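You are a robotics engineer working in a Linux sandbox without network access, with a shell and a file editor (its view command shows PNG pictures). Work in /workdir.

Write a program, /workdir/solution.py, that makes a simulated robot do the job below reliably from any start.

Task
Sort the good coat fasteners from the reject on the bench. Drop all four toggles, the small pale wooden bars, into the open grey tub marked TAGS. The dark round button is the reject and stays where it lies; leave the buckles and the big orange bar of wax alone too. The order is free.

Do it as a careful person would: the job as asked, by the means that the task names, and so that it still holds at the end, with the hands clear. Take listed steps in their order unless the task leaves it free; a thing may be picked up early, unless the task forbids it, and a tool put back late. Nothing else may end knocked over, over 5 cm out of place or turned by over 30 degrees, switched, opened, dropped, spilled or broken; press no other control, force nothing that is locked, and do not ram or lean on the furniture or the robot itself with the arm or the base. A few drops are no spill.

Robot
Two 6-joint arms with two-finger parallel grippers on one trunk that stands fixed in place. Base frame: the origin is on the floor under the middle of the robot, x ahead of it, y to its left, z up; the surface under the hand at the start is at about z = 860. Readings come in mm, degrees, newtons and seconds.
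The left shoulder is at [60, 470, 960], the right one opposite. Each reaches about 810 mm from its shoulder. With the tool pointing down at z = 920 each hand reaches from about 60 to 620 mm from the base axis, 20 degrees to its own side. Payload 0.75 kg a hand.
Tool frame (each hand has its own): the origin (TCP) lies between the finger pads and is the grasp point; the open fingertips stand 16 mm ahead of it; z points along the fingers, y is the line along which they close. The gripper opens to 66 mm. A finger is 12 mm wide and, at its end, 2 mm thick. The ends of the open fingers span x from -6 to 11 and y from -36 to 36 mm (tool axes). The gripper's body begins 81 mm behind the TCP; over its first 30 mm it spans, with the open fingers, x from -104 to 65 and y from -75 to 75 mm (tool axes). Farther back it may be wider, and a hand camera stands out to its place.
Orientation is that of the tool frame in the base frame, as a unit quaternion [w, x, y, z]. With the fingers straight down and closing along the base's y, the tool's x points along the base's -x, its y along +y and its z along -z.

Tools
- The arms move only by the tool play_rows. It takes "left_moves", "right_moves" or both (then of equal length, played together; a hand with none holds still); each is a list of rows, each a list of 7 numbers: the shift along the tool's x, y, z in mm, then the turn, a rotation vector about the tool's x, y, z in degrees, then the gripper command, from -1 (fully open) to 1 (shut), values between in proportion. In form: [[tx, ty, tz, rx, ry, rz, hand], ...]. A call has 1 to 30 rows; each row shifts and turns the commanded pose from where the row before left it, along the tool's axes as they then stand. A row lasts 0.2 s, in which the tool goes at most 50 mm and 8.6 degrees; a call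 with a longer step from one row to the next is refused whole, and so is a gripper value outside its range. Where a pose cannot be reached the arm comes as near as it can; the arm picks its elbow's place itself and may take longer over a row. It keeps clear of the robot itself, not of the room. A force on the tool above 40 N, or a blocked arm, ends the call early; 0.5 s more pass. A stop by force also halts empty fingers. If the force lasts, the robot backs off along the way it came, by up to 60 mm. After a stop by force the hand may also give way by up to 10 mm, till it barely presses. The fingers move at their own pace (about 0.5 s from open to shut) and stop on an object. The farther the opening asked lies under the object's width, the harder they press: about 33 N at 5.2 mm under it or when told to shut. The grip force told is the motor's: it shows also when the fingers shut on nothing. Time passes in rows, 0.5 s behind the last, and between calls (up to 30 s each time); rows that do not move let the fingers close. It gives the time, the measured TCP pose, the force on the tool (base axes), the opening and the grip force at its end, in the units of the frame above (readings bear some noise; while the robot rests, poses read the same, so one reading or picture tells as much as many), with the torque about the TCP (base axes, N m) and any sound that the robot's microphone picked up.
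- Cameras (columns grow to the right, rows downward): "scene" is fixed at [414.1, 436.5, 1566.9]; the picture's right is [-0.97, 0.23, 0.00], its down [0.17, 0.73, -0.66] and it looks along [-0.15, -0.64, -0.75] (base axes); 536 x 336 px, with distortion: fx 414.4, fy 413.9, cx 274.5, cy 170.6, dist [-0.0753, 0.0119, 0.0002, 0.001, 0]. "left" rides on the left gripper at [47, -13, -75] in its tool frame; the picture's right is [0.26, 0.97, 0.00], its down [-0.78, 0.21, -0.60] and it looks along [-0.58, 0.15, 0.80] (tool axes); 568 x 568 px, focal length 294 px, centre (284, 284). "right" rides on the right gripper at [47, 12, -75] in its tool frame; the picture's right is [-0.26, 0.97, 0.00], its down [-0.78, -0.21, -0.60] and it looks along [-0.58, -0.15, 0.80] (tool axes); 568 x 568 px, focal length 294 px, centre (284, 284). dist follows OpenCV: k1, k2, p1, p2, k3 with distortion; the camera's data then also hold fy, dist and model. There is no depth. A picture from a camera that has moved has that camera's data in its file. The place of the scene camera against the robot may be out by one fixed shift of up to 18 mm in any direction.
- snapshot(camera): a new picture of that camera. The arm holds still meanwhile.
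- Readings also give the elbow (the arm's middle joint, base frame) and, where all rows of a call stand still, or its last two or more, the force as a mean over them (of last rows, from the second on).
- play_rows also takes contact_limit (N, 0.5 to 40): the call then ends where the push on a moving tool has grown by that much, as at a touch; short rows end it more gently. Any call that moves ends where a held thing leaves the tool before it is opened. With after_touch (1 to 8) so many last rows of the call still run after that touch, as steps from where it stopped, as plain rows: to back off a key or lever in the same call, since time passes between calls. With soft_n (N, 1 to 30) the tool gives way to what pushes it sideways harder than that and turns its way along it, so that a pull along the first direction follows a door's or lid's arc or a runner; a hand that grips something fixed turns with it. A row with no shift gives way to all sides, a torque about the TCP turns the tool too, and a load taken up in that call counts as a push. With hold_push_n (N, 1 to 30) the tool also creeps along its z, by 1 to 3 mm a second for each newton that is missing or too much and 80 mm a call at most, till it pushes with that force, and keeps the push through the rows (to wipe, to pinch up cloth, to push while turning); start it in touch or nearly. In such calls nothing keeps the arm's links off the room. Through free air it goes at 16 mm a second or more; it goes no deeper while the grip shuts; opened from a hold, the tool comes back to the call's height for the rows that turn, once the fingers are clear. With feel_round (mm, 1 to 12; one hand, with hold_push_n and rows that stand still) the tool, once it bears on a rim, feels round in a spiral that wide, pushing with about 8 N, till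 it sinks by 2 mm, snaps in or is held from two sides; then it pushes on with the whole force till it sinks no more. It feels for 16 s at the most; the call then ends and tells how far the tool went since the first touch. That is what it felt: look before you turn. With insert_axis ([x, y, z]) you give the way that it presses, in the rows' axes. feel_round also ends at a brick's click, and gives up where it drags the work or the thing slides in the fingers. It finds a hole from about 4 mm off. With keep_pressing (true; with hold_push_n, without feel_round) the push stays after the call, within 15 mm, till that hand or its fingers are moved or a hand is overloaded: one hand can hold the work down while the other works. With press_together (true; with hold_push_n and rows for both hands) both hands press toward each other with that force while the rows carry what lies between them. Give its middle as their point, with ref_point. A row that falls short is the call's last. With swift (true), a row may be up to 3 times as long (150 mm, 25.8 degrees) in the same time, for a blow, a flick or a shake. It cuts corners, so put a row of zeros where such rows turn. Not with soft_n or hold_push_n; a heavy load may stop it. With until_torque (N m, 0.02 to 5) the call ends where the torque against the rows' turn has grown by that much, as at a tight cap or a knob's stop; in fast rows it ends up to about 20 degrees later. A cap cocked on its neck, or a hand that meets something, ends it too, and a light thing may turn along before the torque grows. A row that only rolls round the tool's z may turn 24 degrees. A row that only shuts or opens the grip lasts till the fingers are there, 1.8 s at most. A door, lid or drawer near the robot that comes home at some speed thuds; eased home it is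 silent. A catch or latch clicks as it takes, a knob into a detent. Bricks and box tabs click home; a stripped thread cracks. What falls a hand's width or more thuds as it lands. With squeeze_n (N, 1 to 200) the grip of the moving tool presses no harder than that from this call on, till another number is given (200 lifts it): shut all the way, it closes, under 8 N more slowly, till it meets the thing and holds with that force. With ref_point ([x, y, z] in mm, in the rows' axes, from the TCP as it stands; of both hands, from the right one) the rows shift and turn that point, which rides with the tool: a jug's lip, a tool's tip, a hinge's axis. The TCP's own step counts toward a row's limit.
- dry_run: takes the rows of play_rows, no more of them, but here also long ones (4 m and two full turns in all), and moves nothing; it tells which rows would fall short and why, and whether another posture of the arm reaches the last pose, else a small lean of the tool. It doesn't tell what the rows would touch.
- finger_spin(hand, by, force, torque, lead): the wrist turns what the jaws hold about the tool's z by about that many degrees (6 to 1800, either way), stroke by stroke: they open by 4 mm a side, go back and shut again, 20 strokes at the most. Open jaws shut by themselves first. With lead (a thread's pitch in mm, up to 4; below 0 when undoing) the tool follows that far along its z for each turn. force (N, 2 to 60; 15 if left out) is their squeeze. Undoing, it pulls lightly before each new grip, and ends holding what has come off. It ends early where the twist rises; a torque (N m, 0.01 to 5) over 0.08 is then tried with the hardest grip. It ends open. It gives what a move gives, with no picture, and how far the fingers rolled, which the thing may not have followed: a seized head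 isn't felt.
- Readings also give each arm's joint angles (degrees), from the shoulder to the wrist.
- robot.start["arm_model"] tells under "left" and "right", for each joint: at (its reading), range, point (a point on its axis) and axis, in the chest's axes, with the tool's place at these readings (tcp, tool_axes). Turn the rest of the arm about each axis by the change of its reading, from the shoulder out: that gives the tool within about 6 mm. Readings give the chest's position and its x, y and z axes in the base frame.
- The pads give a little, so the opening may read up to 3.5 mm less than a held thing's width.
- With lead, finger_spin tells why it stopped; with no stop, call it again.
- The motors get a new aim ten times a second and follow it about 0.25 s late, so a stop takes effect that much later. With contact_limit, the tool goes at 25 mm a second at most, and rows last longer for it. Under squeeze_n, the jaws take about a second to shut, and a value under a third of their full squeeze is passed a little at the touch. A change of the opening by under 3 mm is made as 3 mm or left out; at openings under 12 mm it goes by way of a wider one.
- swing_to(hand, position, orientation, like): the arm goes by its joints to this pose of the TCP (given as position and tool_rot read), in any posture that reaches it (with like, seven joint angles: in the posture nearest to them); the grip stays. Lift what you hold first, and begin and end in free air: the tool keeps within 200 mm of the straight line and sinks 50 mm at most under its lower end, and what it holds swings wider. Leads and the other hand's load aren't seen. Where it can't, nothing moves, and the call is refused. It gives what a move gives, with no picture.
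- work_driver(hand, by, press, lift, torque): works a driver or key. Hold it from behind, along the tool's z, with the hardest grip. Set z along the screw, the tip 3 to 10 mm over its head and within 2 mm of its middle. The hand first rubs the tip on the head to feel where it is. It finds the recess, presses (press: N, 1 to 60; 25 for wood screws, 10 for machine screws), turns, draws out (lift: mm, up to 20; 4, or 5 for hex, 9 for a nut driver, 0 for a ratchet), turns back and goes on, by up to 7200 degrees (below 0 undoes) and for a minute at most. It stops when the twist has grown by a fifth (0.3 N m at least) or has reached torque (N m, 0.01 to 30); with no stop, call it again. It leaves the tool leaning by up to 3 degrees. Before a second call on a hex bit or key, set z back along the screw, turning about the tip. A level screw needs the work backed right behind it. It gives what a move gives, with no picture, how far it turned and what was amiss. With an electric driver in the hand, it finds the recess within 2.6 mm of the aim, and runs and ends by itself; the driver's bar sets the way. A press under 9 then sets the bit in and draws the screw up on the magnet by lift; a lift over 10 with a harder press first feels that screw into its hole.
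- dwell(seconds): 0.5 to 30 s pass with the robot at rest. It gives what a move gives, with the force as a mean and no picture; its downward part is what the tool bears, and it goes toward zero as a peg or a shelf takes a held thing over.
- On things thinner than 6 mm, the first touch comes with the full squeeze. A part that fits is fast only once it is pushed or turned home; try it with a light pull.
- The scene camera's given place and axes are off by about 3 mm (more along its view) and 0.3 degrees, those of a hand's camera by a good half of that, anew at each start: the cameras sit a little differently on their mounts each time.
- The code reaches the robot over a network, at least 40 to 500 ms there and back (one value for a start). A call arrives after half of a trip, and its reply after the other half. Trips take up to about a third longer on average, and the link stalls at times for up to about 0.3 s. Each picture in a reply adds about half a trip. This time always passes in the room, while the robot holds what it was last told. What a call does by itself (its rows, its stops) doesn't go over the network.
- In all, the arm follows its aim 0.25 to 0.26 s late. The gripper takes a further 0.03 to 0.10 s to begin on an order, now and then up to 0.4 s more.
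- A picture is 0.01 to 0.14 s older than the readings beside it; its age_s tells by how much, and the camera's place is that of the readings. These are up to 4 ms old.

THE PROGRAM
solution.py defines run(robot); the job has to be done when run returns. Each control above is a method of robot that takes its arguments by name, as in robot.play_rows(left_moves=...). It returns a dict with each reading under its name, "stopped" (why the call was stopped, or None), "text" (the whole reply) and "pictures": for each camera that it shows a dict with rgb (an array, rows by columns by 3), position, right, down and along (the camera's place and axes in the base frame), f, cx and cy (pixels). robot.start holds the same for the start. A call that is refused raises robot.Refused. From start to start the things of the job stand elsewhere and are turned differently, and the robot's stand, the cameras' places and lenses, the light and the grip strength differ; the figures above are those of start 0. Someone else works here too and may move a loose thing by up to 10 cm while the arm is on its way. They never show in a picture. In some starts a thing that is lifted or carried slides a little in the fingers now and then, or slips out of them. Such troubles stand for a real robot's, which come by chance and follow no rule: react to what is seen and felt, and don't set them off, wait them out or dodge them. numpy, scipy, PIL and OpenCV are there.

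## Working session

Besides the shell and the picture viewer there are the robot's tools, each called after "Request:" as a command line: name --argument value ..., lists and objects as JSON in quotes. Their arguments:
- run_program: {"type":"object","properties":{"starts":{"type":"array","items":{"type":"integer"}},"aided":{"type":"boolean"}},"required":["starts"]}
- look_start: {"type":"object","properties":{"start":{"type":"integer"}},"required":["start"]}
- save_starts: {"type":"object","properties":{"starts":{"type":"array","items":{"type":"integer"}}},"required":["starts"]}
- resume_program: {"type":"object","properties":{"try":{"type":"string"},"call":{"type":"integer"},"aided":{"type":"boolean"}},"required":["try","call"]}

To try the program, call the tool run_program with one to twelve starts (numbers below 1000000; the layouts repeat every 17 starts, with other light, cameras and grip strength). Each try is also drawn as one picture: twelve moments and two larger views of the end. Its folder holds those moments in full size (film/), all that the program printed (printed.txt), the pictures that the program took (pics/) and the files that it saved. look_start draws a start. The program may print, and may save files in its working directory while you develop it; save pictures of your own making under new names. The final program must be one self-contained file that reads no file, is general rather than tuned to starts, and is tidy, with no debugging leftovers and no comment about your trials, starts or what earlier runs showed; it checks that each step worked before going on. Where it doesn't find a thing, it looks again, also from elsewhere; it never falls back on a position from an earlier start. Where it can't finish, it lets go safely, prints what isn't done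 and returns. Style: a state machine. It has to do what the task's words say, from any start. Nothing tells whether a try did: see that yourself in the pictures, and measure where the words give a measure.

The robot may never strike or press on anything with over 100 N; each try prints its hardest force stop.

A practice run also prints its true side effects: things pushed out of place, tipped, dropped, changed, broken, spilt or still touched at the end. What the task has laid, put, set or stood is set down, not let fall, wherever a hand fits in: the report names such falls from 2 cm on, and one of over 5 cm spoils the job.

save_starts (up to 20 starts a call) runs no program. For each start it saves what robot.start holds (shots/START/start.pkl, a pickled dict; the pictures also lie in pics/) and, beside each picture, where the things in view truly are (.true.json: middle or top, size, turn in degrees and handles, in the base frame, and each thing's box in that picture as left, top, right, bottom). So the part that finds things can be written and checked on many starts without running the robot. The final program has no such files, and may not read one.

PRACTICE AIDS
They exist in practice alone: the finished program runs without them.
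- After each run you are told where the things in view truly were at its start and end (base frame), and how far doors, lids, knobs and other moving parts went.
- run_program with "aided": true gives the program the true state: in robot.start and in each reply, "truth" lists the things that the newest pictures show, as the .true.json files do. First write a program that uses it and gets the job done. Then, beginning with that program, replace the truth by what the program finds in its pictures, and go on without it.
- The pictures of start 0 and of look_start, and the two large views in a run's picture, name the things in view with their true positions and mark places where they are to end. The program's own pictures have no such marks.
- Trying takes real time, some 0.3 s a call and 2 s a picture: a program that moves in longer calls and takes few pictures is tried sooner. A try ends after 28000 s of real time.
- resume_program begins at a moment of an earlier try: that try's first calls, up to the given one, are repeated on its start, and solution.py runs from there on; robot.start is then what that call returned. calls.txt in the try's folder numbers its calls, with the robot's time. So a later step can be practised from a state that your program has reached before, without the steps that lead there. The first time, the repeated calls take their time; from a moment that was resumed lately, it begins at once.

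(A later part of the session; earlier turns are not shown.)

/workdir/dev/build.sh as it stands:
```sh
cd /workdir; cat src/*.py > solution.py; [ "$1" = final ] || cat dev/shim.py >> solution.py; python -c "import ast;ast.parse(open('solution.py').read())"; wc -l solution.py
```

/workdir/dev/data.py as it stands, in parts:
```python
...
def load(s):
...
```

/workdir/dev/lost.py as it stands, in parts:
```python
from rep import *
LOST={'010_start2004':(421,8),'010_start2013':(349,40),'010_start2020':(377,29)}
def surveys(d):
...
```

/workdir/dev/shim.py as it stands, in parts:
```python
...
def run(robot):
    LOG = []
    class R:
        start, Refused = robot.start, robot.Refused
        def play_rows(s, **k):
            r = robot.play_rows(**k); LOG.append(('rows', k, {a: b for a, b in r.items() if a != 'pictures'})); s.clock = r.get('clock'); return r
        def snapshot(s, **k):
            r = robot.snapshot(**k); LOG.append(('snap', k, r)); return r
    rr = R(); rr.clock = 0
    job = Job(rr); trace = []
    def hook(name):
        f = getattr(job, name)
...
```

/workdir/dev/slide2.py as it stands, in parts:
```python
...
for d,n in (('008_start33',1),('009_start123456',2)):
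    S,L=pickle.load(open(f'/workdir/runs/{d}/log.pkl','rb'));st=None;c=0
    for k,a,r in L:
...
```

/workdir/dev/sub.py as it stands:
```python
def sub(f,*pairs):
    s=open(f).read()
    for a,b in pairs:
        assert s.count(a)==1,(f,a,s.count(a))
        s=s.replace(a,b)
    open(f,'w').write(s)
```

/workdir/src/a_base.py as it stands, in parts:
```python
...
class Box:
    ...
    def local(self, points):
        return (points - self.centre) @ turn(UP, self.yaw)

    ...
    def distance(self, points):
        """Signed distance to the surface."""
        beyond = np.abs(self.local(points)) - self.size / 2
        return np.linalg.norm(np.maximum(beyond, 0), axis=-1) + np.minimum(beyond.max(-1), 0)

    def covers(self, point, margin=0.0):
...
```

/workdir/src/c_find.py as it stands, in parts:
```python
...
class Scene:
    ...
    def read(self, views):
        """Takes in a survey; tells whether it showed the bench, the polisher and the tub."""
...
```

```bash
cd /workdir && python - <<'EOF'
import sys; sys.path.insert(0,'dev')
from sub import sub
sub('src/a_base.py',
 ('''        beyond = np.abs(self.local(points)) - self.size / 2
        return np.linalg.norm(np.maximum(beyond, 0), axis=-1) + np.minimum(beyond.max(-1), 0)
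''','''        beyond = np.moveaxis(np.abs(self.local(points)) - self.size / 2, -1, 0).copy()
        return np.linalg.norm(np.maximum(beyond, 0), axis=0) + np.minimum(beyond.max(0), 0)
'''))
import pickle
for d,N in (('011_start2035',5),('010_start2013',99),('010_start2020',99)):
    S,L=pickle.load(open(f'runs/{d}/log.pkl','rb'));n=0;o=[]
    for k,a,r in L:
        if k in('rows','snap'):n+=1
        if k=='state' and a in('choose',):o.append(n)
    print(d,o)
s=open('dev/shim.py').read()
s=s.replace("    LOG = []\n","    LOG = []\n    print(sorted(robot.start))\n") if 0 else s
EOF
sed -n '1,3p;330,332p' runs/011_start2035/calls.txt | cut -c1-150; bash dev/build.sh
```

```text
011_start2035 [40, 104, 141, 204, 268, 306, 371, 408, 448]
010_start2013 [40, 104, 169, 206, 269, 335, 372, 412, 492, 571, 648]
010_start2020 [40, 106, 144, 208, 274, 311, 380, 463, 545, 627]
1 4.0 s play_rows
2 8.1 s play_rows
3 12.3 s play_rows
330 538.6 s play_rows
331 540.5 s play_rows
332 541.4 s play_rows
1214 solution.py
```

Request:
resume_program --try "011_start2035" --call 306

```text
start 2035: the program ran to its end; ended at 806 s after 190 calls; force stops 0; side effects: none; picture: runs/012_start2035/film.png
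truly, at the start (base frame, mm): toggle middle [518.0, -147.0, 865.0], turned -164.0 degrees; tag tub middle [401.0, -1.0, 890.0], turned 85.0 degrees; toggle middle [345.0, -257.0, 865.0], turned -75.0 degrees; toggle middle [415.0, 145.0, 865.0], turned -126.0 degrees; toggle middle [356.0, 108.0, 865.0], turned -87.0 degrees; shoe polisher start key middle [558.0, -210.0, 1020.0], slid to -0.0 (shut 0.0, open 2.0); coat button middle [420.0, -244.0, 863.0], turned -90.0 degrees; shoe polisher stop key middle [558.0, -270.0, 1020.0], slid to -0.0 (shut 0.0, open 2.0); belt buckle middle [371.0, 220.0, 864.0], turned -90.0 degrees; bar of shoe wax middle [400.0, -374.0, 875.0], turned -6.0 degrees; belt buckle middle [371.0, 330.0, 864.0], turned -90.0 degrees; ultrasonic cleaner timer dial middle [505.0, 370.0, 907.0], turned to 0.0 degrees (shut 0.0, open 70.0); shoe polisher brush middle [640.0, -420.0, 995.0], turned to 0.0 degrees (shut 0.0, open 360.0)
truly, at the end (base frame, mm): toggle middle [430.0, 33.0, 869.0], turned -154.0 degrees; tag tub middle [401.0, -1.0, 890.0], turned 85.0 degrees; toggle middle [401.0, -11.0, 869.0], turned -102.0 degrees; toggle middle [370.0, -10.0, 870.0], turned 53.0 degrees; toggle middle [381.0, 33.0, 870.0], turned -94.0 degrees; belt buckle middle [371.0, 330.0, 864.0], turned -90.0 degrees; bar of shoe wax middle [400.0, -374.0, 875.0], turned -6.0 degrees; belt buckle middle [371.0, 220.0, 864.0], turned -90.0 degrees; shoe polisher stop key middle [558.0, -270.0, 1020.0], slid to -0.0 (shut 0.0, open 2.0); coat button middle [420.0, -244.0, 863.0], turned -90.0 degrees; ultrasonic cleaner power switch middle [506.0, 305.0, 907.0], slid to -0.0 (shut 0.0, open 16.0); shoe polisher start key middle [558.0, -210.0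, 1020.0], slid to -0.0 (shut 0.0, open 2.0); ultrasonic cleaner timer dial middle [505.0, 370.0, 907.0], turned to 0.0 degrees (shut 0.0, open 70.0); ultrasonic cleaner start key middle [513.0, 460.0, 893.0], slid to -0.0 (shut 0.0, open 2.0); ultrasonic cleaner lid middle [625.0, 400.0, 977.0], turned to -0.0 degrees (shut 0.0, open 100.0); shoe polisher brush middle [640.0, -420.0, 995.0], turned to 0.0 degrees (shut 0.0, open 360.0)
truly, parts that move: shoe polisher start key slides from 0 (shut) to 2 (open) mm: -0 at the start, -0 to -0 on the way, -0 at the end; shoe polisher stop key slides from 0 (shut) to 2 (open) mm: -0 at the start, -0 to -0 on the way, -0 at the end; ultrasonic cleaner timer dial turns from 0 (shut) to 70 (open) degrees: 0 at the start, 0 to 0 on the way, 0 at the end; shoe polisher brush turns from 0 (shut) to 360 (open) degrees: 0 at the start, 0 to 0 on the way, 0 at the end; ultrasonic cleaner lid turns from 0 (shut) to 100 (open) degrees: -0 at the start, -0 to -0 on the way, -0 at the end; shoe care bench wax drawer slides from 0 (shut) to 300 (open) mm: 0 at the start, 0 to 0 on the way, 0 at the end; shoe care bench brushes drawer slides from 0 (shut) to 300 (open) mm: 0 at the start, 0 to 0 on the way, 0 at the end; ultrasonic cleaner power switch slides from 0 (shut) to 16 (open) mm: -0 at the start, -0 to -0 on the way, -0 at the end
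GRASP: the fingers shut to 0 mm, which is no toggle
All four toggles are in the tub.
surv(1) appr(l [411, 77] o62 c153 l38) gras(z3.3 w61.8) reco() surv(1) appr(l [389, 76] o62 c154 l22) gras(z-0.2 w38.8) carr(h17 l9) insp(4) surv(0) veri(4) fini() t=805.5
```

Request:
resume_program --try "010_start2013" --call 372

```text
start 2013: the program ran to its end; ended at 1112 s after 203 calls; force stops 0; side effects: none; picture: runs/013_start2013/film.png
truly, at the start (base frame, mm): toggle middle [416.0, -190.0, 865.0], turned 94.0 degrees; tag tub middle [371.0, -56.0, 890.0], turned 6.0 degrees; toggle middle [258.0, -72.0, 865.0], turned 2.0 degrees; toggle middle [344.0, 38.0, 865.0], turned 133.0 degrees; toggle middle [231.0, 140.0, 865.0], turned 176.0 degrees; shoe polisher start key middle [458.0, -160.0, 1020.0], slid to -0.0 (shut 0.0, open 2.0); shoe polisher stop key middle [458.0, -220.0, 1020.0], slid to -0.0 (shut 0.0, open 2.0); coat button middle [320.0, -284.0, 863.0], turned -90.0 degrees; belt buckle middle [271.0, 270.0, 864.0], turned -90.0 degrees; shoe polisher brush middle [540.0, -370.0, 995.0], turned to 0.0 degrees (shut 0.0, open 360.0); bar of shoe wax middle [300.0, -414.0, 875.0], turned -6.0 degrees; ultrasonic cleaner power switch middle [405.0, 355.0, 907.0], slid to -0.0 (shut 0.0, open 16.0); belt buckle middle [271.0, 380.0, 864.0], turned -90.0 degrees
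truly, at the end (base frame, mm): toggle middle [409.0, -25.0, 869.0], turned -11.0 degrees; tag tub middle [399.0, -45.0, 890.0], turned 6.0 degrees; toggle middle [390.0, -44.0, 869.0], turned 144.0 degrees; toggle middle [433.0, -68.0, 869.0], turned -115.0 degrees; toggle middle [384.0, -66.0, 870.0], turned -26.0 degrees; shoe polisher stop key middle [458.0, -220.0, 1020.0], slid to -0.0 (shut 0.0, open 2.0); ultrasonic cleaner power switch middle [405.0, 355.0, 907.0], slid to -0.0 (shut 0.0, open 16.0); shoe polisher start key middle [458.0, -160.0, 1020.0], slid to -0.0 (shut 0.0, open 2.0); belt buckle middle [271.0, 270.0, 864.0], turned -90.0 degrees; belt buckle middle [271.0, 380.0, 864.0], turned -90.0 degrees; coat button middle [320.0, -284.0, 863.0], turned -90.0 degrees; bar of shoe wax middle [300.0, -414.0, 875.0], turned -6.0 degrees; ultrasonic cleaner timer dial middle [405.0, 420.0, 907.0], turned to 0.0 degrees (shut 0.0, open 70.0); shoe polisher brush middle [540.0, -370.0, 995.0], turned to 0.0 degrees (shut 0.0, open 360.0); ultrasonic cleaner lid middle [525.0, 450.0, 977.0], turned to -0.0 degrees (shut 0.0, open 100.0); leather shoe middle [380.0, -618.0, 906.0], turned -90.0 degrees
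truly, parts that move: shoe polisher start key slides from 0 (shut) to 2 (open) mm: -0 at the start, -0 to -0 on the way, -0 at the end; shoe polisher stop key slides from 0 (shut) to 2 (open) mm: -0 at the start, -0 to -0 on the way, -0 at the end; shoe polisher brush turns from 0 (shut) to 360 (open) degrees: 0 at the start, 0 to 0 on the way, 0 at the end; ultrasonic cleaner power switch slides from 0 (shut) to 16 (open) mm: -0 at the start, -0 to -0 on the way, -0 at the end; ultrasonic cleaner lid turns from 0 (shut) to 100 (open) degrees: -0 at the start, -0 to -0 on the way, -0 at the end; shoe care bench wax drawer slides from 0 (shut) to 300 (open) mm: 0 at the start, 0 to 0 on the way, 0 at the end; ultrasonic cleaner timer dial turns from 0 (shut) to 70 (open) degrees: 0 at the start, 0 to 0 on the way, 0 at the end; ultrasonic cleaner start key slides from 0 (shut) to 2 (open) mm: -0 at the start, -0 to -0 on the way, -0 at the end
All four toggles are in the tub.
surv(1) appr(l [349, 25] o38 c18 l22) gras(z10.6 w9.0) carr(h17 l20) insp(3) surv(1) appr(l [340, 47] o38 c16 l15) gras(z-1.8 w11.0) carr(h30 l29) insp(4) surv(0) veri(4) fini() t=1112.1
```

Request:
resume_program --try "010_start2020" --call 380

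```text
start 2020: the program ran to its end; ended at 946 s after 128 calls; force stops 0; side effects: none; picture: runs/014_start2020/film.png
truly, at the start (base frame, mm): toggle middle [359.0, -2.0, 865.0], turned -60.0 degrees; tag tub middle [447.0, 91.0, 890.0], turned 179.0 degrees; toggle middle [310.0, 59.0, 865.0], turned -165.0 degrees; toggle middle [387.0, 240.0, 865.0], turned 153.0 degrees; toggle middle [267.0, 205.0, 865.0], turned 80.0 degrees; ultrasonic cleaner power switch middle [455.0, 405.0, 907.0], slid to -0.0 (shut 0.0, open 16.0); ultrasonic cleaner timer dial middle [455.0, 470.0, 907.0], turned to 0.0 degrees (shut 0.0, open 70.0); shoe polisher start key middle [508.0, -110.0, 1020.0], slid to -0.0 (shut 0.0, open 2.0); belt buckle middle [321.0, 430.0, 864.0], turned -90.0 degrees; belt buckle middle [321.0, 320.0, 864.0], turned -90.0 degrees; coat button middle [370.0, -84.0, 863.0], turned -90.0 degrees; shoe polisher stop key middle [508.0, -170.0, 1020.0], slid to -0.0 (shut 0.0, open 2.0); ultrasonic cleaner lid middle [575.0, 500.0, 977.0], turned to -0.0 degrees (shut 0.0, open 100.0); bar of shoe wax middle [350.0, -214.0, 875.0], turned -6.0 degrees; ultrasonic cleaner start key middle [463.0, 560.0, 893.0], slid to -0.0 (shut 0.0, open 2.0); measuring jug middle [400.0, 770.0, 932.0], turned 110.0 degrees
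truly, at the end (base frame, mm): toggle middle [450.0, 103.0, 874.0], turned -161.0 degrees; tag tub middle [448.0, 91.0, 890.0], turned 179.0 degrees; toggle middle [421.0, 72.0, 870.0], turned 117.0 degrees; toggle middle [437.0, 84.0, 869.0], turned 141.0 degrees; toggle middle [481.0, 89.0, 869.0], turned 101.0 degrees; belt buckle middle [321.0, 320.0, 864.0], turned -90.0 degrees; bar of shoe wax middle [350.0, -214.0, 875.0], turned -6.0 degrees; belt buckle middle [321.0, 430.0, 864.0], turned -90.0 degrees; shoe polisher stop key middle [508.0, -170.0, 1020.0], slid to -0.0 (shut 0.0, open 2.0); ultrasonic cleaner timer dial middle [455.0, 470.0, 907.0], turned to 0.0 degrees (shut 0.0, open 70.0); shoe polisher start key middle [508.0, -110.0, 1020.0], slid to -0.0 (shut 0.0, open 2.0); shoe polisher brush middle [590.0, -320.0, 995.0], turned to 0.0 degrees (shut 0.0, open 360.0); coat button middle [370.0, -84.0, 863.0], turned -90.0 degrees; leather shoe middle [430.0, -568.0, 906.0], turned -90.0 degrees; ultrasonic cleaner lid middle [575.0, 500.0, 977.0], turned to -0.0 degrees (shut 0.0, open 100.0); ultrasonic cleaner start key middle [463.0, 560.0, 893.0], slid to -0.0 (shut 0.0, open 2.0)
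truly, parts that move: ultrasonic cleaner power switch slides from 0 (shut) to 16 (open) mm: -0 at the start, -0 to -0 on the way, -0 at the end; ultrasonic cleaner timer dial turns from 0 (shut) to 70 (open) degrees: 0 at the start, 0 to 0 on the way, 0 at the end; shoe polisher start key slides from 0 (shut) to 2 (open) mm: -0 at the start, -0 to -0 on the way, -0 at the end; shoe polisher stop key slides from 0 (shut) to 2 (open) mm: -0 at the start, -0 to -0 on the way, -0 at the end; ultrasonic cleaner lid turns from 0 (shut) to 100 (open) degrees: -0 at the start, -0 to -0 on the way, -0 at the end; ultrasonic cleaner start key slides from 0 (shut) to 2 (open) mm: -0 at the start, -0 to -0 on the way, -0 at the end; shoe polisher brush turns from 0 (shut) to 360 (open) degrees: 0 at the start, 0 to 0 on the way, 0 at the end; shoe care bench wax drawer slides from 0 (shut) to 300 (open) mm: 0 at the start, 0 to 0 on the way, 0 at the end
All four toggles are in the tub.
surv(1) appr(l [375, 30] o38 c99 l22) gras(z-0.8 w11.1) carr(h17 l0) insp(4) surv(0) veri(4) fini() t=945.6
```

```bash
cd /workdir && bash dev/build.sh final && python - <<'EOF'
import ast,re,collections
s=open('solution.py').read();t=ast.parse(s)
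words=collections.Counter(re.findall(r'[A-Za-z_]\w*',s))
names=set()
for n in ast.walk(t):
    if isinstance(n,(ast.FunctionDef,ast.ClassDef)):names.add(n.name)
    if isinstance(n,ast.Name) and isinstance(n.ctx,ast.Store):names.add(n.id)
    if isinstance(n,ast.Attribute) and isinstance(n.ctx,ast.Store):names.add(n.attr)
    if isinstance(n,ast.alias):names.add(n.asname or n.name)
print('used once:',[n for n in names if words[n]<2])
print('long:',[i for i,l in enumerate(s.split('\n'),1) if len(l)>120])
print(re.findall(r'open\(|pickle|truth|DEV|injected',s))
for l in s.split('\n'):
    if '#' in l and '----' not in l:print(l.strip()[-110:])
EOF
md5sum solution.py
```

```text
1178 solution.py
used once: ['recover', 'approach', 'inspect', 'align', 'choose', 'finish', 'carry', 'verify']
long: []
[]
# Cross-sections of a finger: z in the tool's frame, half width along x, thickness along y.
# Spheres round the rail, both cameras and the wrist: x, y, z in the tool's frame, and radius.
The bench seen through a buckle's window has a toggle's shape, but is darker than the bench beyond the buckle.
# A toggle on its narrow side, in shadow or across another one looks uneven, and needs more votes.
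# The opening takes out the tub's label and the toggles in it, which have the bench's colour.
corners[:, 2] = np.maximum(corners[:, 2], BENCH_Z + 8)  # the foot of the wall mirrors the bench
 Kinds of grasp: the hand's turn against the toggle, its opening, how far off the middle it may take it, cost.
# Survey poses: x, distance from the middle line, z, and the turn and lean toward the middle.
# -- helpers
# -- states
03536931d3db767efa03fd94f2ac3068  solution.py
```

Request:
run_program --starts '[3400,3401,3403,3404,3405,3406,3407,3408,3409]'

```text
start 3400: the program ran to its end; ended at 318 s after 199 calls; force stops 0; side effects: none; picture: runs/015_start3400/film.png
truly, at the start (base frame, mm): toggle middle [355.0, -213.0, 865.0], turned 106.0 degrees; tag tub middle [442.0, -39.0, 890.0], turned 23.0 degrees; toggle middle [295.0, -180.0, 865.0], turned -68.0 degrees; toggle middle [321.0, 69.0, 865.0], turned 132.0 degrees; toggle middle [436.0, 94.0, 865.0], turned -63.0 degrees; shoe polisher start key middle [508.0, -210.0, 1020.0], slid to -0.0 (shut 0.0, open 2.0); belt buckle middle [321.0, 220.0, 864.0], turned -90.0 degrees; shoe polisher stop key middle [508.0, -270.0, 1020.0], slid to -0.0 (shut 0.0, open 2.0); coat button middle [370.0, -315.0, 863.0], turned -90.0 degrees; ultrasonic cleaner power switch middle [456.0, 305.0, 907.0], slid to -0.0 (shut 0.0, open 16.0); belt buckle middle [321.0, 330.0, 864.0], turned -90.0 degrees; bar of shoe wax middle [350.0, -445.0, 875.0], turned -6.0 degrees
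truly, at the end (base frame, mm): toggle middle [427.0, -35.0, 869.0], turned -155.0 degrees; tag tub middle [442.0, -39.0, 890.0], turned 23.0 degrees; toggle middle [463.0, -5.0, 869.0], turned -75.0 degrees; toggle middle [437.0, -74.0, 869.0], turned 97.0 degrees; toggle middle [464.0, -63.0, 869.0], turned -57.0 degrees; shoe polisher stop key middle [508.0, -270.0, 1020.0], slid to -0.0 (shut 0.0, open 2.0); belt buckle middle [321.0, 330.0, 864.0], turned -90.0 degrees; shoe polisher start key middle [508.0, -210.0, 1020.0], slid to -0.0 (shut 0.0, open 2.0); coat button middle [370.0, -315.0, 863.0], turned -90.0 degrees; belt buckle middle [321.0, 220.0, 864.0], turned -90.0 degrees; ultrasonic cleaner power switch middle [456.0, 305.0, 907.0], slid to -0.0 (shut 0.0, open 16.0); ultrasonic cleaner timer dial middle [455.0, 370.0, 907.0], turned to 0.0 degrees (shut 0.0, open 70.0); bar of shoe wax middle [350.0, -445.0, 875.0], turned -6.0 degrees; ultrasonic cleaner start key middle [464.0, 460.0, 893.0], slid to -0.0 (shut 0.0, open 2.0); ultrasonic cleaner lid middle [575.0, 400.0, 977.0], turned to -0.0 degrees (shut 0.0, open 100.0); shoe polisher brush middle [590.0, -420.0, 995.0], turned to 0.0 degrees (shut 0.0, open 360.0)
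truly, parts that move: shoe polisher start key slides from 0 (shut) to 2 (open) mm: -0 at the start, -0 to -0 on the way, -0 at the end; shoe polisher stop key slides from 0 (shut) to 2 (open) mm: -0 at the start, -0 to -0 on the way, -0 at the end; ultrasonic cleaner power switch slides from 0 (shut) to 16 (open) mm: -0 at the start, -0 to -0 on the way, -0 at the end; shoe polisher brush turns from 0 (shut) to 360 (open) degrees: 0 at the start, 0 to 0 on the way, 0 at the end; ultrasonic cleaner lid turns from 0 (shut) to 100 (open) degrees: -0 at the start, -0 to -0 on the way, -0 at the end; ultrasonic cleaner timer dial turns from 0 (shut) to 70 (open) degrees: 0 at the start, 0 to 0 on the way, 0 at the end; ultrasonic cleaner start key slides from 0 (shut) to 2 (open) mm: -0 at the start, -0 to -0 on the way, -0 at the end; shoe care bench brushes drawer slides from 0 (shut) to 300 (open) mm: 0 at the start, 0 to 0 on the way, 0 at the end
All four toggles are in the tub.

start 3401: the program ran to its end; ended at 376 s after 246 calls; force stops 0; side effects: none; picture: runs/015_start3401/film.png
truly, at the start (base frame, mm): toggle middle [409.0, -191.0, 865.0], turned 22.0 degrees; tag tub middle [506.0, 53.0, 890.0], turned 176.0 degrees; toggle middle [382.0, -142.0, 865.0], turned 141.0 degrees; toggle middle [511.0, 207.0, 865.0], turned 149.0 degrees; toggle middle [378.0, 2.0, 865.0], turned 140.0 degrees; belt buckle middle [371.0, 270.0, 864.0], turned -90.0 degrees; shoe polisher start key middle [558.0, -160.0, 1020.0], slid to -0.0 (shut 0.0, open 2.0); shoe polisher stop key middle [558.0, -220.0, 1020.0], slid to -0.0 (shut 0.0, open 2.0); coat button middle [420.0, -274.0, 863.0], turned -90.0 degrees; belt buckle middle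 [371.0, 380.0, 864.0], turned -90.0 degrees; ultrasonic cleaner power switch middle [506.0, 355.0, 907.0], slid to -0.0 (shut 0.0, open 16.0); bar of shoe wax middle [400.0, -404.0, 875.0], turned -6.0 degrees; ultrasonic cleaner timer dial middle [505.0, 420.0, 907.0], turned to 0.0 degrees (shut 0.0, open 70.0)
truly, at the end (base frame, mm): toggle middle [554.0, 56.0, 869.0], turned 80.0 degrees; tag tub middle [506.0, 53.0, 890.0], turned 176.0 degrees; toggle middle [495.0, 79.0, 869.0], turned 180.0 degrees; toggle middle [516.0, 50.0, 869.0], turned 99.0 degrees; toggle middle [495.0, 32.0, 869.0], turned 154.0 degrees; belt buckle middle [371.0, 270.0, 864.0], turned -90.0 degrees; belt buckle middle [371.0, 380.0, 864.0], turned -90.0 degrees; bar of shoe wax middle [400.0, -404.0, 875.0], turned -6.0 degrees; coat button middle [420.0, -274.0, 863.0], turned -90.0 degrees; ultrasonic cleaner power switch middle [506.0, 355.0, 907.0], slid to -0.0 (shut 0.0, open 16.0); shoe polisher stop key middle [558.0, -220.0, 1020.0], slid to -0.0 (shut 0.0, open 2.0); ultrasonic cleaner timer dial middle [505.0, 420.0, 907.0], turned to 0.0 degrees (shut 0.0, open 70.0); shoe polisher start key middle [558.0, -160.0, 1020.0], slid to -0.0 (shut 0.0, open 2.0); shoe polisher brush middle [640.0, -370.0, 995.0], turned to 0.0 degrees (shut 0.0, open 360.0); ultrasonic cleaner lid middle [625.0, 450.0, 977.0], turned to -0.0 degrees (shut 0.0, open 100.0); leather shoe middle [480.0, -618.0, 906.0], turned -90.0 degrees
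truly, parts that move: shoe polisher start key slides from 0 (shut) to 2 (open) mm: -0 at the start, -0 to -0 on the way, -0 at the end; shoe polisher stop key slides from 0 (shut) to 2 (open) mm: -0 at the start, -0 to -0 on the way, -0 at the end; ultrasonic cleaner power switch slides from 0 (shut) to 16 (open) mm: -0 at the start, -0 to -0 on the way, -0 at the end; ultrasonic cleaner timer dial turns from 0 (shut) to 70 (open) degrees: 0 at the start, 0 to 0 on the way, 0 at the end; shoe polisher brush turns from 0 (shut) to 360 (open) degrees: 0 at the start, 0 to 0 on the way, 0 at the end; ultrasonic cleaner lid turns from 0 (shut) to 100 (open) degrees: -0 at the start, -0 to -0 on the way, -0 at the end; ultrasonic cleaner start key slides from 0 (shut) to 2 (open) mm: -0 at the start, -0 to -0 on the way, -0 at the end; shoe care bench wax drawer slides from 0 (shut) to 300 (open) mm: 0 at the start, 0 to 0 on the way, 0 at the end
GRASP: the toggle is not where it was
All four toggles are in the tub.

start 3403: the program ran to its end; ended at 292 s after 192 calls; force stops 0; side effects: none; picture: runs/015_start3403/film.png
truly, at the start (base frame, mm): toggle middle [446.0, -129.0, 865.0], turned -68.0 degrees; tag tub middle [458.0, -5.0, 890.0], turned 81.0 degrees; toggle middle [356.0, -153.0, 865.0], turned 74.0 degrees; toggle middle [414.0, 222.0, 865.0], turned 81.0 degrees; toggle middle [353.0, 29.0, 865.0], turned -176.0 degrees; shoe polisher stop key middle [558.0, -170.0, 1020.0], slid to -0.0 (shut 0.0, open 2.0); shoe polisher start key middle [558.0, -110.0, 1020.0], slid to -0.0 (shut 0.0, open 2.0); coat button middle [420.0, -232.0, 863.0], turned -90.0 degrees; bar of shoe wax middle [400.0, -362.0, 875.0], turned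 -6.0 degrees; belt buckle middle [371.0, 320.0, 864.0], turned -90.0 degrees; shoe polisher brush middle [640.0, -320.0, 995.0], turned to 0.0 degrees (shut 0.0, open 360.0); belt buckle middle [371.0, 430.0, 864.0], turned -90.0 degrees; ultrasonic cleaner power switch middle [506.0, 405.0, 907.0], slid to -0.0 (shut 0.0, open 16.0)
truly, at the end (base frame, mm): toggle middle [462.0, 3.0, 869.0], turned -3.0 degrees; tag tub middle [458.0, -5.0, 890.0], turned 81.0 degrees; toggle middle [464.0, 36.0, 870.0], turned 27.0 degrees; toggle middle [457.0, -35.0, 869.0], turned -22.0 degrees; toggle middle [479.0, -19.0, 869.0], turned 160.0 degrees; belt buckle middle [371.0, 320.0, 864.0], turned -90.0 degrees; bar of shoe wax middle [400.0, -362.0, 875.0], turned -6.0 degrees; belt buckle middle [371.0, 430.0, 864.0], turned -90.0 degrees; coat button middle [420.0, -232.0, 863.0], turned -90.0 degrees; ultrasonic cleaner power switch middle [506.0, 405.0, 907.0], slid to -0.0 (shut 0.0, open 16.0); shoe polisher stop key middle [558.0, -170.0, 1020.0], slid to -0.0 (shut 0.0, open 2.0); ultrasonic cleaner timer dial middle [505.0, 470.0, 907.0], turned to 0.0 degrees (shut 0.0, open 70.0); shoe polisher start key middle [558.0, -110.0, 1020.0], slid to -0.0 (shut 0.0, open 2.0); shoe polisher brush middle [640.0, -320.0, 995.0], turned to 0.0 degrees (shut 0.0, open 360.0); ultrasonic cleaner lid middle [625.0, 500.0, 977.0], turned to -0.0 degrees (shut 0.0, open 100.0)
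truly, parts that move: shoe polisher stop key slides from 0 (shut) to 2 (open) mm: -0 at the start, -0 to -0 on the way, -0 at the end; shoe polisher start key slides from 0 (shut) to 2 (open) mm: -0 at the start, -0 to -0 on the way, -0 at the end; shoe polisher brush turns from 0 (shut) to 360 (open) degrees: 0 at the start, 0 to 0 on the way, 0 at the end; ultrasonic cleaner power switch slides from 0 (shut) to 16 (open) mm: -0 at the start, -0 to -0 on the way, -0 at the end; ultrasonic cleaner timer dial turns from 0 (shut) to 70 (open) degrees: 0 at the start, 0 to 0 on the way, 0 at the end; ultrasonic cleaner lid turns from 0 (shut) to 100 (open) degrees: -0 at the start, -0 to -0 on the way, -0 at the end; ultrasonic cleaner start key slides from 0 (shut) to 2 (open) mm: -0 at the start, -0 to -0 on the way, -0 at the end; shoe care bench brushes drawer slides from 0 (shut) to 300 (open) mm: 0 at the start, 0 to 0 on the way, 0 at the end
All four toggles are in the tub.

start 3404: the program ran to its end; ended at 314 s after 191 calls; force stops 0; side effects: none; picture: runs/015_start3404/film.png
truly, at the start (base frame, mm): toggle middle [278.0, -131.0, 865.0], turned 59.0 degrees; tag tub middle [363.0, 10.0, 890.0], turned 13.0 degrees; toggle middle [226.0, -43.0, 865.0], turned 132.0 degrees; toggle middle [325.0, 226.0, 865.0], turned 120.0 degrees; toggle middle [362.0, 112.0, 865.0], turned -92.0 degrees; shoe polisher start key middle [458.0, -110.0, 1020.0], slid to -0.0 (shut 0.0, open 2.0); shoe polisher stop key middle [458.0, -170.0, 1020.0], slid to -0.0 (shut 0.0, open 2.0); belt buckle middle [271.0, 320.0, 864.0], turned -90.0 degrees; coat button middle [320.0, -227.0, 863.0], turned -90.0 degrees; belt buckle middle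 [271.0, 430.0, 864.0], turned -90.0 degrees; bar of shoe wax middle [300.0, -357.0, 875.0], turned -6.0 degrees; shoe polisher brush middle [540.0, -320.0, 995.0], turned to 0.0 degrees (shut 0.0, open 360.0); ultrasonic cleaner lid middle [525.0, 500.0, 977.0], turned to -0.0 degrees (shut 0.0, open 100.0)
truly, at the end (base frame, mm): toggle middle [396.0, 32.0, 869.0], turned 19.0 degrees; tag tub middle [363.0, 10.0, 890.0], turned 12.0 degrees; toggle middle [351.0, 6.0, 869.0], turned 123.0 degrees; toggle middle [398.0, -4.0, 869.0], turned 3.0 degrees; toggle middle [335.0, -18.0, 869.0], turned -5.0 degrees; belt buckle middle [271.0, 320.0, 864.0], turned -90.0 degrees; shoe polisher stop key middle [458.0, -170.0, 1020.0], slid to -0.0 (shut 0.0, open 2.0); ultrasonic cleaner power switch middle [405.0, 405.0, 907.0], slid to -0.0 (shut 0.0, open 16.0); coat button middle [320.0, -227.0, 863.0], turned -90.0 degrees; belt buckle middle [271.0, 430.0, 864.0], turned -90.0 degrees; ultrasonic cleaner timer dial middle [405.0, 470.0, 907.0], turned to 0.0 degrees (shut 0.0, open 70.0); shoe polisher brush middle [540.0, -320.0, 995.0], turned to 0.0 degrees (shut 0.0, open 360.0); shoe polisher start key middle [458.0, -110.0, 1020.0], slid to -0.0 (shut 0.0, open 2.0); ultrasonic cleaner lid middle [525.0, 500.0, 977.0], turned to -0.0 degrees (shut 0.0, open 100.0); ultrasonic cleaner start key middle [413.0, 560.0, 893.0], slid to -0.0 (shut 0.0, open 2.0)
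truly, parts that move: shoe polisher start key slides from 0 (shut) to 2 (open) mm: -0 at the start, -0 to -0 on the way, -0 at the end; shoe polisher stop key slides from 0 (shut) to 2 (open) mm: -0 at the start, -0 to -0 on the way, -0 at the end; shoe polisher brush turns from 0 (shut) to 360 (open) degrees: 0 at the start, 0 to 0 on the way, 0 at the end; ultrasonic cleaner lid turns from 0 (shut) to 100 (open) degrees: -0 at the start, -0 to -0 on the way, -0 at the end; shoe care bench brushes drawer slides from 0 (shut) to 300 (open) mm: 0 at the start, 0 to 0 on the way, 0 at the end; ultrasonic cleaner power switch slides from 0 (shut) to 16 (open) mm: -0 at the start, -0 to -0 on the way, -0 at the end; ultrasonic cleaner timer dial turns from 0 (shut) to 70 (open) degrees: 0 at the start, 0 to 0 on the way, 0 at the end; ultrasonic cleaner start key slides from 0 (shut) to 2 (open) mm: -0 at the start, -0 to -0 on the way, -0 at the end
All four toggles are in the tub.

start 3405: the program ran to its end; ended at 310 s after 192 calls; force stops 0; side effects: none; picture: runs/015_start3405/film.png
truly, at the start (base frame, mm): toggle middle [355.0, -131.0, 865.0], turned 106.0 degrees; tag tub middle [516.0, 2.0, 890.0], turned -103.0 degrees; toggle middle [406.0, -201.0, 865.0], turned 11.0 degrees; toggle middle [405.0, 147.0, 865.0], turned -2.0 degrees; toggle middle [323.0, 24.0, 865.0], turned 58.0 degrees; shoe polisher start key middle [558.0, -160.0, 1020.0], slid to -0.0 (shut 0.0, open 2.0); shoe polisher stop key middle [558.0, -220.0, 1020.0], slid to -0.0 (shut 0.0, open 2.0); coat button middle [420.0, -260.0, 863.0], turned -90.0 degrees; belt buckle middle [371.0, 270.0, 864.0], turned -90.0 degrees; bar of shoe wax middle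 [400.0, -390.0, 875.0], turned -6.0 degrees; belt buckle middle [371.0, 380.0, 864.0], turned -90.0 degrees; shoe polisher brush middle [640.0, -370.0, 995.0], turned to 0.0 degrees (shut 0.0, open 360.0); ultrasonic cleaner timer dial middle [505.0, 420.0, 907.0], turned to 0.0 degrees (shut 0.0, open 70.0)
truly, at the end (base frame, mm): toggle middle [512.0, -8.0, 869.0], turned 79.0 degrees; tag tub middle [516.0, 2.0, 890.0], turned -103.0 degrees; toggle middle [489.0, 9.0, 869.0], turned 38.0 degrees; toggle middle [521.0, 33.0, 869.0], turned -103.0 degrees; toggle middle [541.0, 6.0, 869.0], turned 87.0 degrees; belt buckle middle [371.0, 270.0, 864.0], turned -90.0 degrees; bar of shoe wax middle [400.0, -390.0, 875.0], turned -6.0 degrees; belt buckle middle [371.0, 380.0, 864.0], turned -90.0 degrees; coat button middle [420.0, -260.0, 863.0], turned -90.0 degrees; shoe polisher stop key middle [558.0, -220.0, 1020.0], slid to -0.0 (shut 0.0, open 2.0); ultrasonic cleaner power switch middle [506.0, 355.0, 907.0], slid to -0.0 (shut 0.0, open 16.0); shoe polisher start key middle [558.0, -160.0, 1020.0], slid to -0.0 (shut 0.0, open 2.0); shoe polisher brush middle [640.0, -370.0, 995.0], turned to 0.0 degrees (shut 0.0, open 360.0); ultrasonic cleaner lid middle [625.0, 450.0, 977.0], turned to -0.0 degrees (shut 0.0, open 100.0); leather shoe middle [480.0, -618.0, 906.0], turned -90.0 degrees
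truly, parts that move: shoe polisher start key slides from 0 (shut) to 2 (open) mm: -0 at the start, -0 to -0 on the way, -0 at the end; shoe polisher stop key slides from 0 (shut) to 2 (open) mm: -0 at the start, -0 to -0 on the way, -0 at the end; shoe polisher brush turns from 0 (shut) to 360 (open) degrees: 0 at the start, 0 to 0 on the way, 0 at the end; ultrasonic cleaner timer dial turns from 0 (shut) to 70 (open) degrees: 0 at the start, 0 to 0 on the way, 0 at the end; ultrasonic cleaner lid turns from 0 (shut) to 100 (open) degrees: -0 at the start, -0 to -0 on the way, -0 at the end; ultrasonic cleaner power switch slides from 0 (shut) to 16 (open) mm: -0 at the start, -0 to -0 on the way, -0 at the end; ultrasonic cleaner start key slides from 0 (shut) to 2 (open) mm: -0 at the start, -0 to -0 on the way, -0 at the end; shoe care bench brushes drawer slides from 0 (shut) to 300 (open) mm: 0 at the start, 0 to 0 on the way, 0 at the end
All four toggles are in the tub.

start 3406: the program ran to its end; ended at 373 s after 216 calls; force stops 0; side effects: none; picture: runs/015_start3406/film.png
truly, at the start (base frame, mm): toggle middle [391.0, -158.0, 865.0], turned -103.0 degrees; tag tub middle [313.0, 26.0, 890.0], turned -125.0 degrees; toggle middle [296.0, -94.0, 865.0], turned -155.0 degrees; toggle middle [481.0, 64.0, 865.0], turned -160.0 degrees; toggle middle [343.0, 146.0, 865.0], turned -1.0 degrees; shoe polisher start key middle [508.0, -110.0, 1020.0], slid to -0.0 (shut 0.0, open 2.0); shoe polisher stop key middle [508.0, -170.0, 1020.0], slid to -0.0 (shut 0.0, open 2.0); coat button middle [370.0, -245.0, 863.0], turned -90.0 degrees; belt buckle middle [321.0, 320.0, 864.0], turned -90.0 degrees; bar of shoe wax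 middle [350.0, -375.0, 875.0], turned -6.0 degrees; shoe polisher brush middle [590.0, -320.0, 995.0], turned to 0.0 degrees (shut 0.0, open 360.0); belt buckle middle [321.0, 430.0, 864.0], turned -90.0 degrees
truly, at the end (base frame, mm): toggle middle [312.0, 35.0, 869.0], turned -80.0 degrees; tag tub middle [313.0, 26.0, 890.0], turned -125.0 degrees; toggle middle [290.0, -2.0, 869.0], turned 58.0 degrees; toggle middle [309.0, -17.0, 870.0], turned -124.0 degrees; toggle middle [341.0, 41.0, 869.0], turned 58.0 degrees; bar of shoe wax middle [350.0, -375.0, 875.0], turned -6.0 degrees; belt buckle middle [321.0, 320.0, 864.0], turned -90.0 degrees; coat button middle [370.0, -245.0, 863.0], turned -90.0 degrees; belt buckle middle [321.0, 430.0, 864.0], turned -90.0 degrees; shoe polisher stop key middle [508.0, -170.0, 1020.0], slid to -0.0 (shut 0.0, open 2.0); ultrasonic cleaner timer dial middle [455.0, 470.0, 907.0], turned to 0.0 degrees (shut 0.0, open 70.0); shoe polisher start key middle [508.0, -110.0, 1020.0], slid to -0.0 (shut 0.0, open 2.0); shoe polisher brush middle [590.0, -320.0, 995.0], turned to 0.0 degrees (shut 0.0, open 360.0); leather shoe middle [430.0, -568.0, 906.0], turned -90.0 degrees; ultrasonic cleaner lid middle [575.0, 500.0, 977.0], turned to -0.0 degrees (shut 0.0, open 100.0)
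truly, parts that move: shoe polisher start key slides from 0 (shut) to 2 (open) mm: -0 at the start, -0 to -0 on the way, -0 at the end; shoe polisher stop key slides from 0 (shut) to 2 (open) mm: -0 at the start, -0 to -0 on the way, -0 at the end; shoe polisher brush turns from 0 (shut) to 360 (open) degrees: 0 at the start, 0 to 0 on the way, 0 at the end; ultrasonic cleaner timer dial turns from 0 (shut) to 70 (open) degrees: 0 at the start, 0 to 0 on the way, 0 at the end; ultrasonic cleaner lid turns from 0 (shut) to 100 (open) degrees: -0 at the start, -0 to -0 on the way, -0 at the end; shoe care bench brushes drawer slides from 0 (shut) to 300 (open) mm: 0 at the start, 0 to 0 on the way, 0 at the end; ultrasonic cleaner power switch slides from 0 (shut) to 16 (open) mm: -0 at the start, -0 to -0 on the way, -0 at the end; ultrasonic cleaner start key slides from 0 (shut) to 2 (open) mm: -0 at the start, -0 to -0 on the way, -0 at the end
All four toggles are in the tub.

start 3407: the program ran to its end; ended at 377 s after 246 calls; force stops 0; side effects: none; picture: runs/015_start3407/film.png
truly, at the start (base frame, mm): toggle middle [416.0, -190.0, 865.0], turned 94.0 degrees; tag tub middle [371.0, -56.0, 890.0], turned 6.0 degrees; toggle middle [258.0, -72.0, 865.0], turned 2.0 degrees; toggle middle [344.0, 38.0, 865.0], turned 133.0 degrees; toggle middle [231.0, 140.0, 865.0], turned 176.0 degrees; shoe polisher start key middle [458.0, -160.0, 1020.0], slid to -0.0 (shut 0.0, open 2.0); shoe polisher stop key middle [458.0, -220.0, 1020.0], slid to -0.0 (shut 0.0, open 2.0); coat button middle [320.0, -284.0, 863.0], turned -90.0 degrees; belt buckle middle [271.0, 270.0, 864.0], turned -90.0 degrees; bar of shoe wax middle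 [300.0, -414.0, 875.0], turned -6.0 degrees; shoe polisher brush middle [540.0, -370.0, 995.0], turned to 0.0 degrees (shut 0.0, open 360.0); belt buckle middle [271.0, 380.0, 864.0], turned -90.0 degrees; ultrasonic cleaner timer dial middle [405.0, 420.0, 907.0], turned to 0.0 degrees (shut 0.0, open 70.0)
truly, at the end (base frame, mm): toggle middle [380.0, -36.0, 869.0], turned -14.0 degrees; tag tub middle [371.0, -56.0, 890.0], turned 6.0 degrees; toggle middle [383.0, -57.0, 869.0], turned -19.0 degrees; toggle middle [338.0, -87.0, 870.0], turned 148.0 degrees; toggle middle [365.0, -75.0, 869.0], turned -60.0 degrees; shoe polisher stop key middle [458.0, -220.0, 1020.0], slid to -0.0 (shut 0.0, open 2.0); shoe polisher start key middle [458.0, -160.0, 1020.0], slid to -0.0 (shut 0.0, open 2.0); belt buckle middle [271.0, 270.0, 864.0], turned -90.0 degrees; belt buckle middle [271.0, 380.0, 864.0], turned -90.0 degrees; coat button middle [320.0, -284.0, 863.0], turned -90.0 degrees; bar of shoe wax middle [300.0, -414.0, 875.0], turned -6.0 degrees; ultrasonic cleaner timer dial middle [405.0, 420.0, 907.0], turned to 0.0 degrees (shut 0.0, open 70.0); shoe polisher brush middle [540.0, -370.0, 995.0], turned to 0.0 degrees (shut 0.0, open 360.0); ultrasonic cleaner lid middle [525.0, 450.0, 977.0], turned to -0.0 degrees (shut 0.0, open 100.0); leather shoe middle [380.0, -618.0, 906.0], turned -90.0 degrees; measuring jug middle [350.0, 720.0, 932.0], turned 110.0 degrees
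truly, parts that move: shoe polisher start key slides from 0 (shut) to 2 (open) mm: -0 at the start, -0 to -0 on the way, -0 at the end; shoe polisher stop key slides from 0 (shut) to 2 (open) mm: -0 at the start, -0 to -0 on the way, -0 at the end; shoe polisher brush turns from 0 (shut) to 360 (open) degrees: 0 at the start, 0 to 0 on the way, 0 at the end; ultrasonic cleaner timer dial turns from 0 (shut) to 70 (open) degrees: 0 at the start, 0 to 0 on the way, 0 at the end; shoe care bench brushes drawer slides from 0 (shut) to 300 (open) mm: 0 at the start, 0 to 0 on the way, 0 at the end; ultrasonic cleaner lid turns from 0 (shut) to 100 (open) degrees: -0 at the start, -0 to -0 on the way, -0 at the end; ultrasonic cleaner power switch slides from 0 (shut) to 16 (open) mm: -0 at the start, -0 to -0 on the way, -0 at the end; ultrasonic cleaner start key slides from 0 (shut) to 2 (open) mm: -0 at the start, -0 to -0 on the way, -0 at the end
GRASP: the toggle is not where it was
All four toggles are in the tub.

start 3408: the program ran to its end; ended at 441 s after 232 calls; force stops 0; side effects: none; picture: runs/015_start3408/film.png
truly, at the start (base frame, mm): toggle middle [482.0, -63.0, 865.0], turned -25.0 degrees; tag tub middle [492.0, 83.0, 890.0], turned 152.0 degrees; toggle middle [436.0, -129.0, 865.0], turned -106.0 degrees; toggle middle [360.0, 95.0, 865.0], turned 115.0 degrees; toggle middle [322.0, 157.0, 865.0], turned -8.0 degrees; leather shoe middle [480.0, -668.0, 906.0], turned -90.0 degrees; leather shoe middle [480.0, -796.0, 906.0], turned -86.0 degrees; belt buckle middle [371.0, 220.0, 864.0], turned -90.0 degrees; belt buckle middle [371.0, 330.0, 864.0], turned -90.0 degrees; ultrasonic cleaner power switch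 middle [506.0, 305.0, 907.0], slid to -0.0 (shut 0.0, open 16.0); ultrasonic cleaner timer dial middle [505.0, 370.0, 907.0], turned to 0.0 degrees (shut 0.0, open 70.0); shoe polisher brush middle [640.0, -420.0, 995.0], turned to 0.0 degrees (shut 0.0, open 360.0); bar of shoe wax middle [400.0, -343.0, 875.0], turned -6.0 degrees; coat button middle [420.0, -213.0, 863.0], turned -90.0 degrees
truly, at the end (base frame, mm): toggle middle [496.0, 111.0, 869.0], turned -19.0 degrees; tag tub middle [492.0, 83.0, 890.0], turned 152.0 degrees; toggle middle [471.0, 69.0, 874.0], turned -111.0 degrees; toggle middle [523.0, 62.0, 869.0], turned 120.0 degrees; toggle middle [481.0, 89.0, 869.0], turned -21.0 degrees; belt buckle middle [371.0, 330.0, 864.0], turned -90.0 degrees; bar of shoe wax middle [400.0, -343.0, 875.0], turned -6.0 degrees; belt buckle middle [371.0, 220.0, 864.0], turned -90.0 degrees; shoe polisher stop key middle [558.0, -270.0, 1020.0], slid to -0.0 (shut 0.0, open 2.0); coat button middle [420.0, -213.0, 863.0], turned -90.0 degrees; ultrasonic cleaner power switch middle [506.0, 305.0, 907.0], slid to -0.0 (shut 0.0, open 16.0); shoe polisher start key middle [558.0, -210.0, 1020.0], slid to -0.0 (shut 0.0, open 2.0); ultrasonic cleaner timer dial middle [505.0, 370.0, 907.0], turned to 0.0 degrees (shut 0.0, open 70.0); ultrasonic cleaner start key middle [513.0, 460.0, 893.0], slid to -0.0 (shut 0.0, open 2.0); ultrasonic cleaner lid middle [625.0, 400.0, 977.0], turned to -0.0 degrees (shut 0.0, open 100.0); shoe polisher brush middle [640.0, -420.0, 995.0], turned to 0.0 degrees (shut 0.0, open 360.0)
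truly, parts that move: ultrasonic cleaner power switch slides from 0 (shut) to 16 (open) mm: -0 at the start, -0 to -0 on the way, -0 at the end; ultrasonic cleaner timer dial turns from 0 (shut) to 70 (open) degrees: 0 at the start, 0 to 0 on the way, 0 at the end; shoe polisher brush turns from 0 (shut) to 360 (open) degrees: 0 at the start, 0 to 0 on the way, 0 at the end; shoe polisher stop key slides from 0 (shut) to 2 (open) mm: -0 at the start, -0 to -0 on the way, -0 at the end; shoe polisher start key slides from 0 (shut) to 2 (open) mm: -0 at the start, -0 to -0 on the way, -0 at the end; ultrasonic cleaner start key slides from 0 (shut) to 2 (open) mm: -0 at the start, -0 to -0 on the way, -0 at the end; ultrasonic cleaner lid turns from 0 (shut) to 100 (open) degrees: -0 at the start, -0 to -0 on the way, -0 at the end; shoe care bench wax drawer slides from 0 (shut) to 300 (open) mm: 0 at the start, 0 to 0 on the way, 0 at the end
All four toggles are in the tub.

start 3409: the program ran to its end; ended at 309 s after 196 calls; force stops 0; side effects: none; picture: runs/015_start3409/film.png
truly, at the start (base frame, mm): toggle middle [370.0, -132.0, 865.0], turned 140.0 degrees; tag tub middle [377.0, 0.0, 890.0], turned -161.0 degrees; toggle middle [270.0, -128.0, 865.0], turned -57.0 degrees; toggle middle [408.0, 141.0, 865.0], turned -18.0 degrees; toggle middle [265.0, 134.0, 865.0], turned -152.0 degrees; belt buckle middle [321.0, 220.0, 864.0], turned -90.0 degrees; shoe polisher start key middle [508.0, -210.0, 1020.0], slid to -0.0 (shut 0.0, open 2.0); coat button middle [370.0, -205.0, 863.0], turned -90.0 degrees; shoe polisher stop key middle [508.0, -270.0, 1020.0], slid to -0.0 (shut 0.0, open 2.0); belt buckle middle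 [321.0, 330.0, 864.0], turned -90.0 degrees; bar of shoe wax middle [350.0, -335.0, 875.0], turned -6.0 degrees; ultrasonic cleaner lid middle [575.0, 400.0, 977.0], turned to -0.0 degrees (shut 0.0, open 100.0)
truly, at the end (base frame, mm): toggle middle [348.0, -12.0, 869.0], turned 21.0 degrees; tag tub middle [377.0, 0.0, 890.0], turned -161.0 degrees; toggle middle [388.0, 5.0, 869.0], turned -66.0 degrees; toggle middle [357.0, 22.0, 870.0], turned 71.0 degrees; toggle middle [415.0, 10.0, 874.0], turned -131.0 degrees; shoe polisher stop key middle [508.0, -270.0, 1020.0], slid to -0.0 (shut 0.0, open 2.0); bar of shoe wax middle [350.0, -335.0, 875.0], turned -6.0 degrees; belt buckle middle [321.0, 330.0, 864.0], turned -90.0 degrees; shoe polisher start key middle [508.0, -210.0, 1020.0], slid to -0.0 (shut 0.0, open 2.0); ultrasonic cleaner timer dial middle [455.0, 370.0, 907.0], turned to 0.0 degrees (shut 0.0, open 70.0); belt buckle middle [321.0, 220.0, 864.0], turned -90.0 degrees; coat button middle [370.0, -205.0, 863.0], turned -90.0 degrees; ultrasonic cleaner lid middle [575.0, 400.0, 977.0], turned to -0.0 degrees (shut 0.0, open 100.0); shoe polisher brush middle [590.0, -420.0, 995.0], turned to 0.0 degrees (shut 0.0, open 360.0); measuring jug middle [400.0, 670.0, 932.0], turned 110.0 degrees; leather shoe middle [430.0, -668.0, 906.0], turned -90.0 degrees
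truly, parts that move: shoe polisher start key slides from 0 (shut) to 2 (open) mm: -0 at the start, -0 to -0 on the way, -0 at the end; shoe polisher stop key slides from 0 (shut) to 2 (open) mm: -0 at the start, -0 to -0 on the way, -0 at the end; ultrasonic cleaner lid turns from 0 (shut) to 100 (open) degrees: -0 at the start, -0 to -0 on the way, -0 at the end; shoe polisher brush turns from 0 (shut) to 360 (open) degrees: 0 at the start, 0 to 0 on the way, 0 at the end; ultrasonic cleaner power switch slides from 0 (shut) to 16 (open) mm: -0 at the start, -0 to -0 on the way, -0 at the end; ultrasonic cleaner timer dial turns from 0 (shut) to 70 (open) degrees: 0 at the start, 0 to 0 on the way, 0 at the end; ultrasonic cleaner start key slides from 0 (shut) to 2 (open) mm: -0 at the start, -0 to -0 on the way, -0 at the end; shoe care bench brushes drawer slides from 0 (shut) to 300 (open) mm: 0 at the start, 0 to 0 on the way, 0 at the end
All four toggles are in the tub.
```

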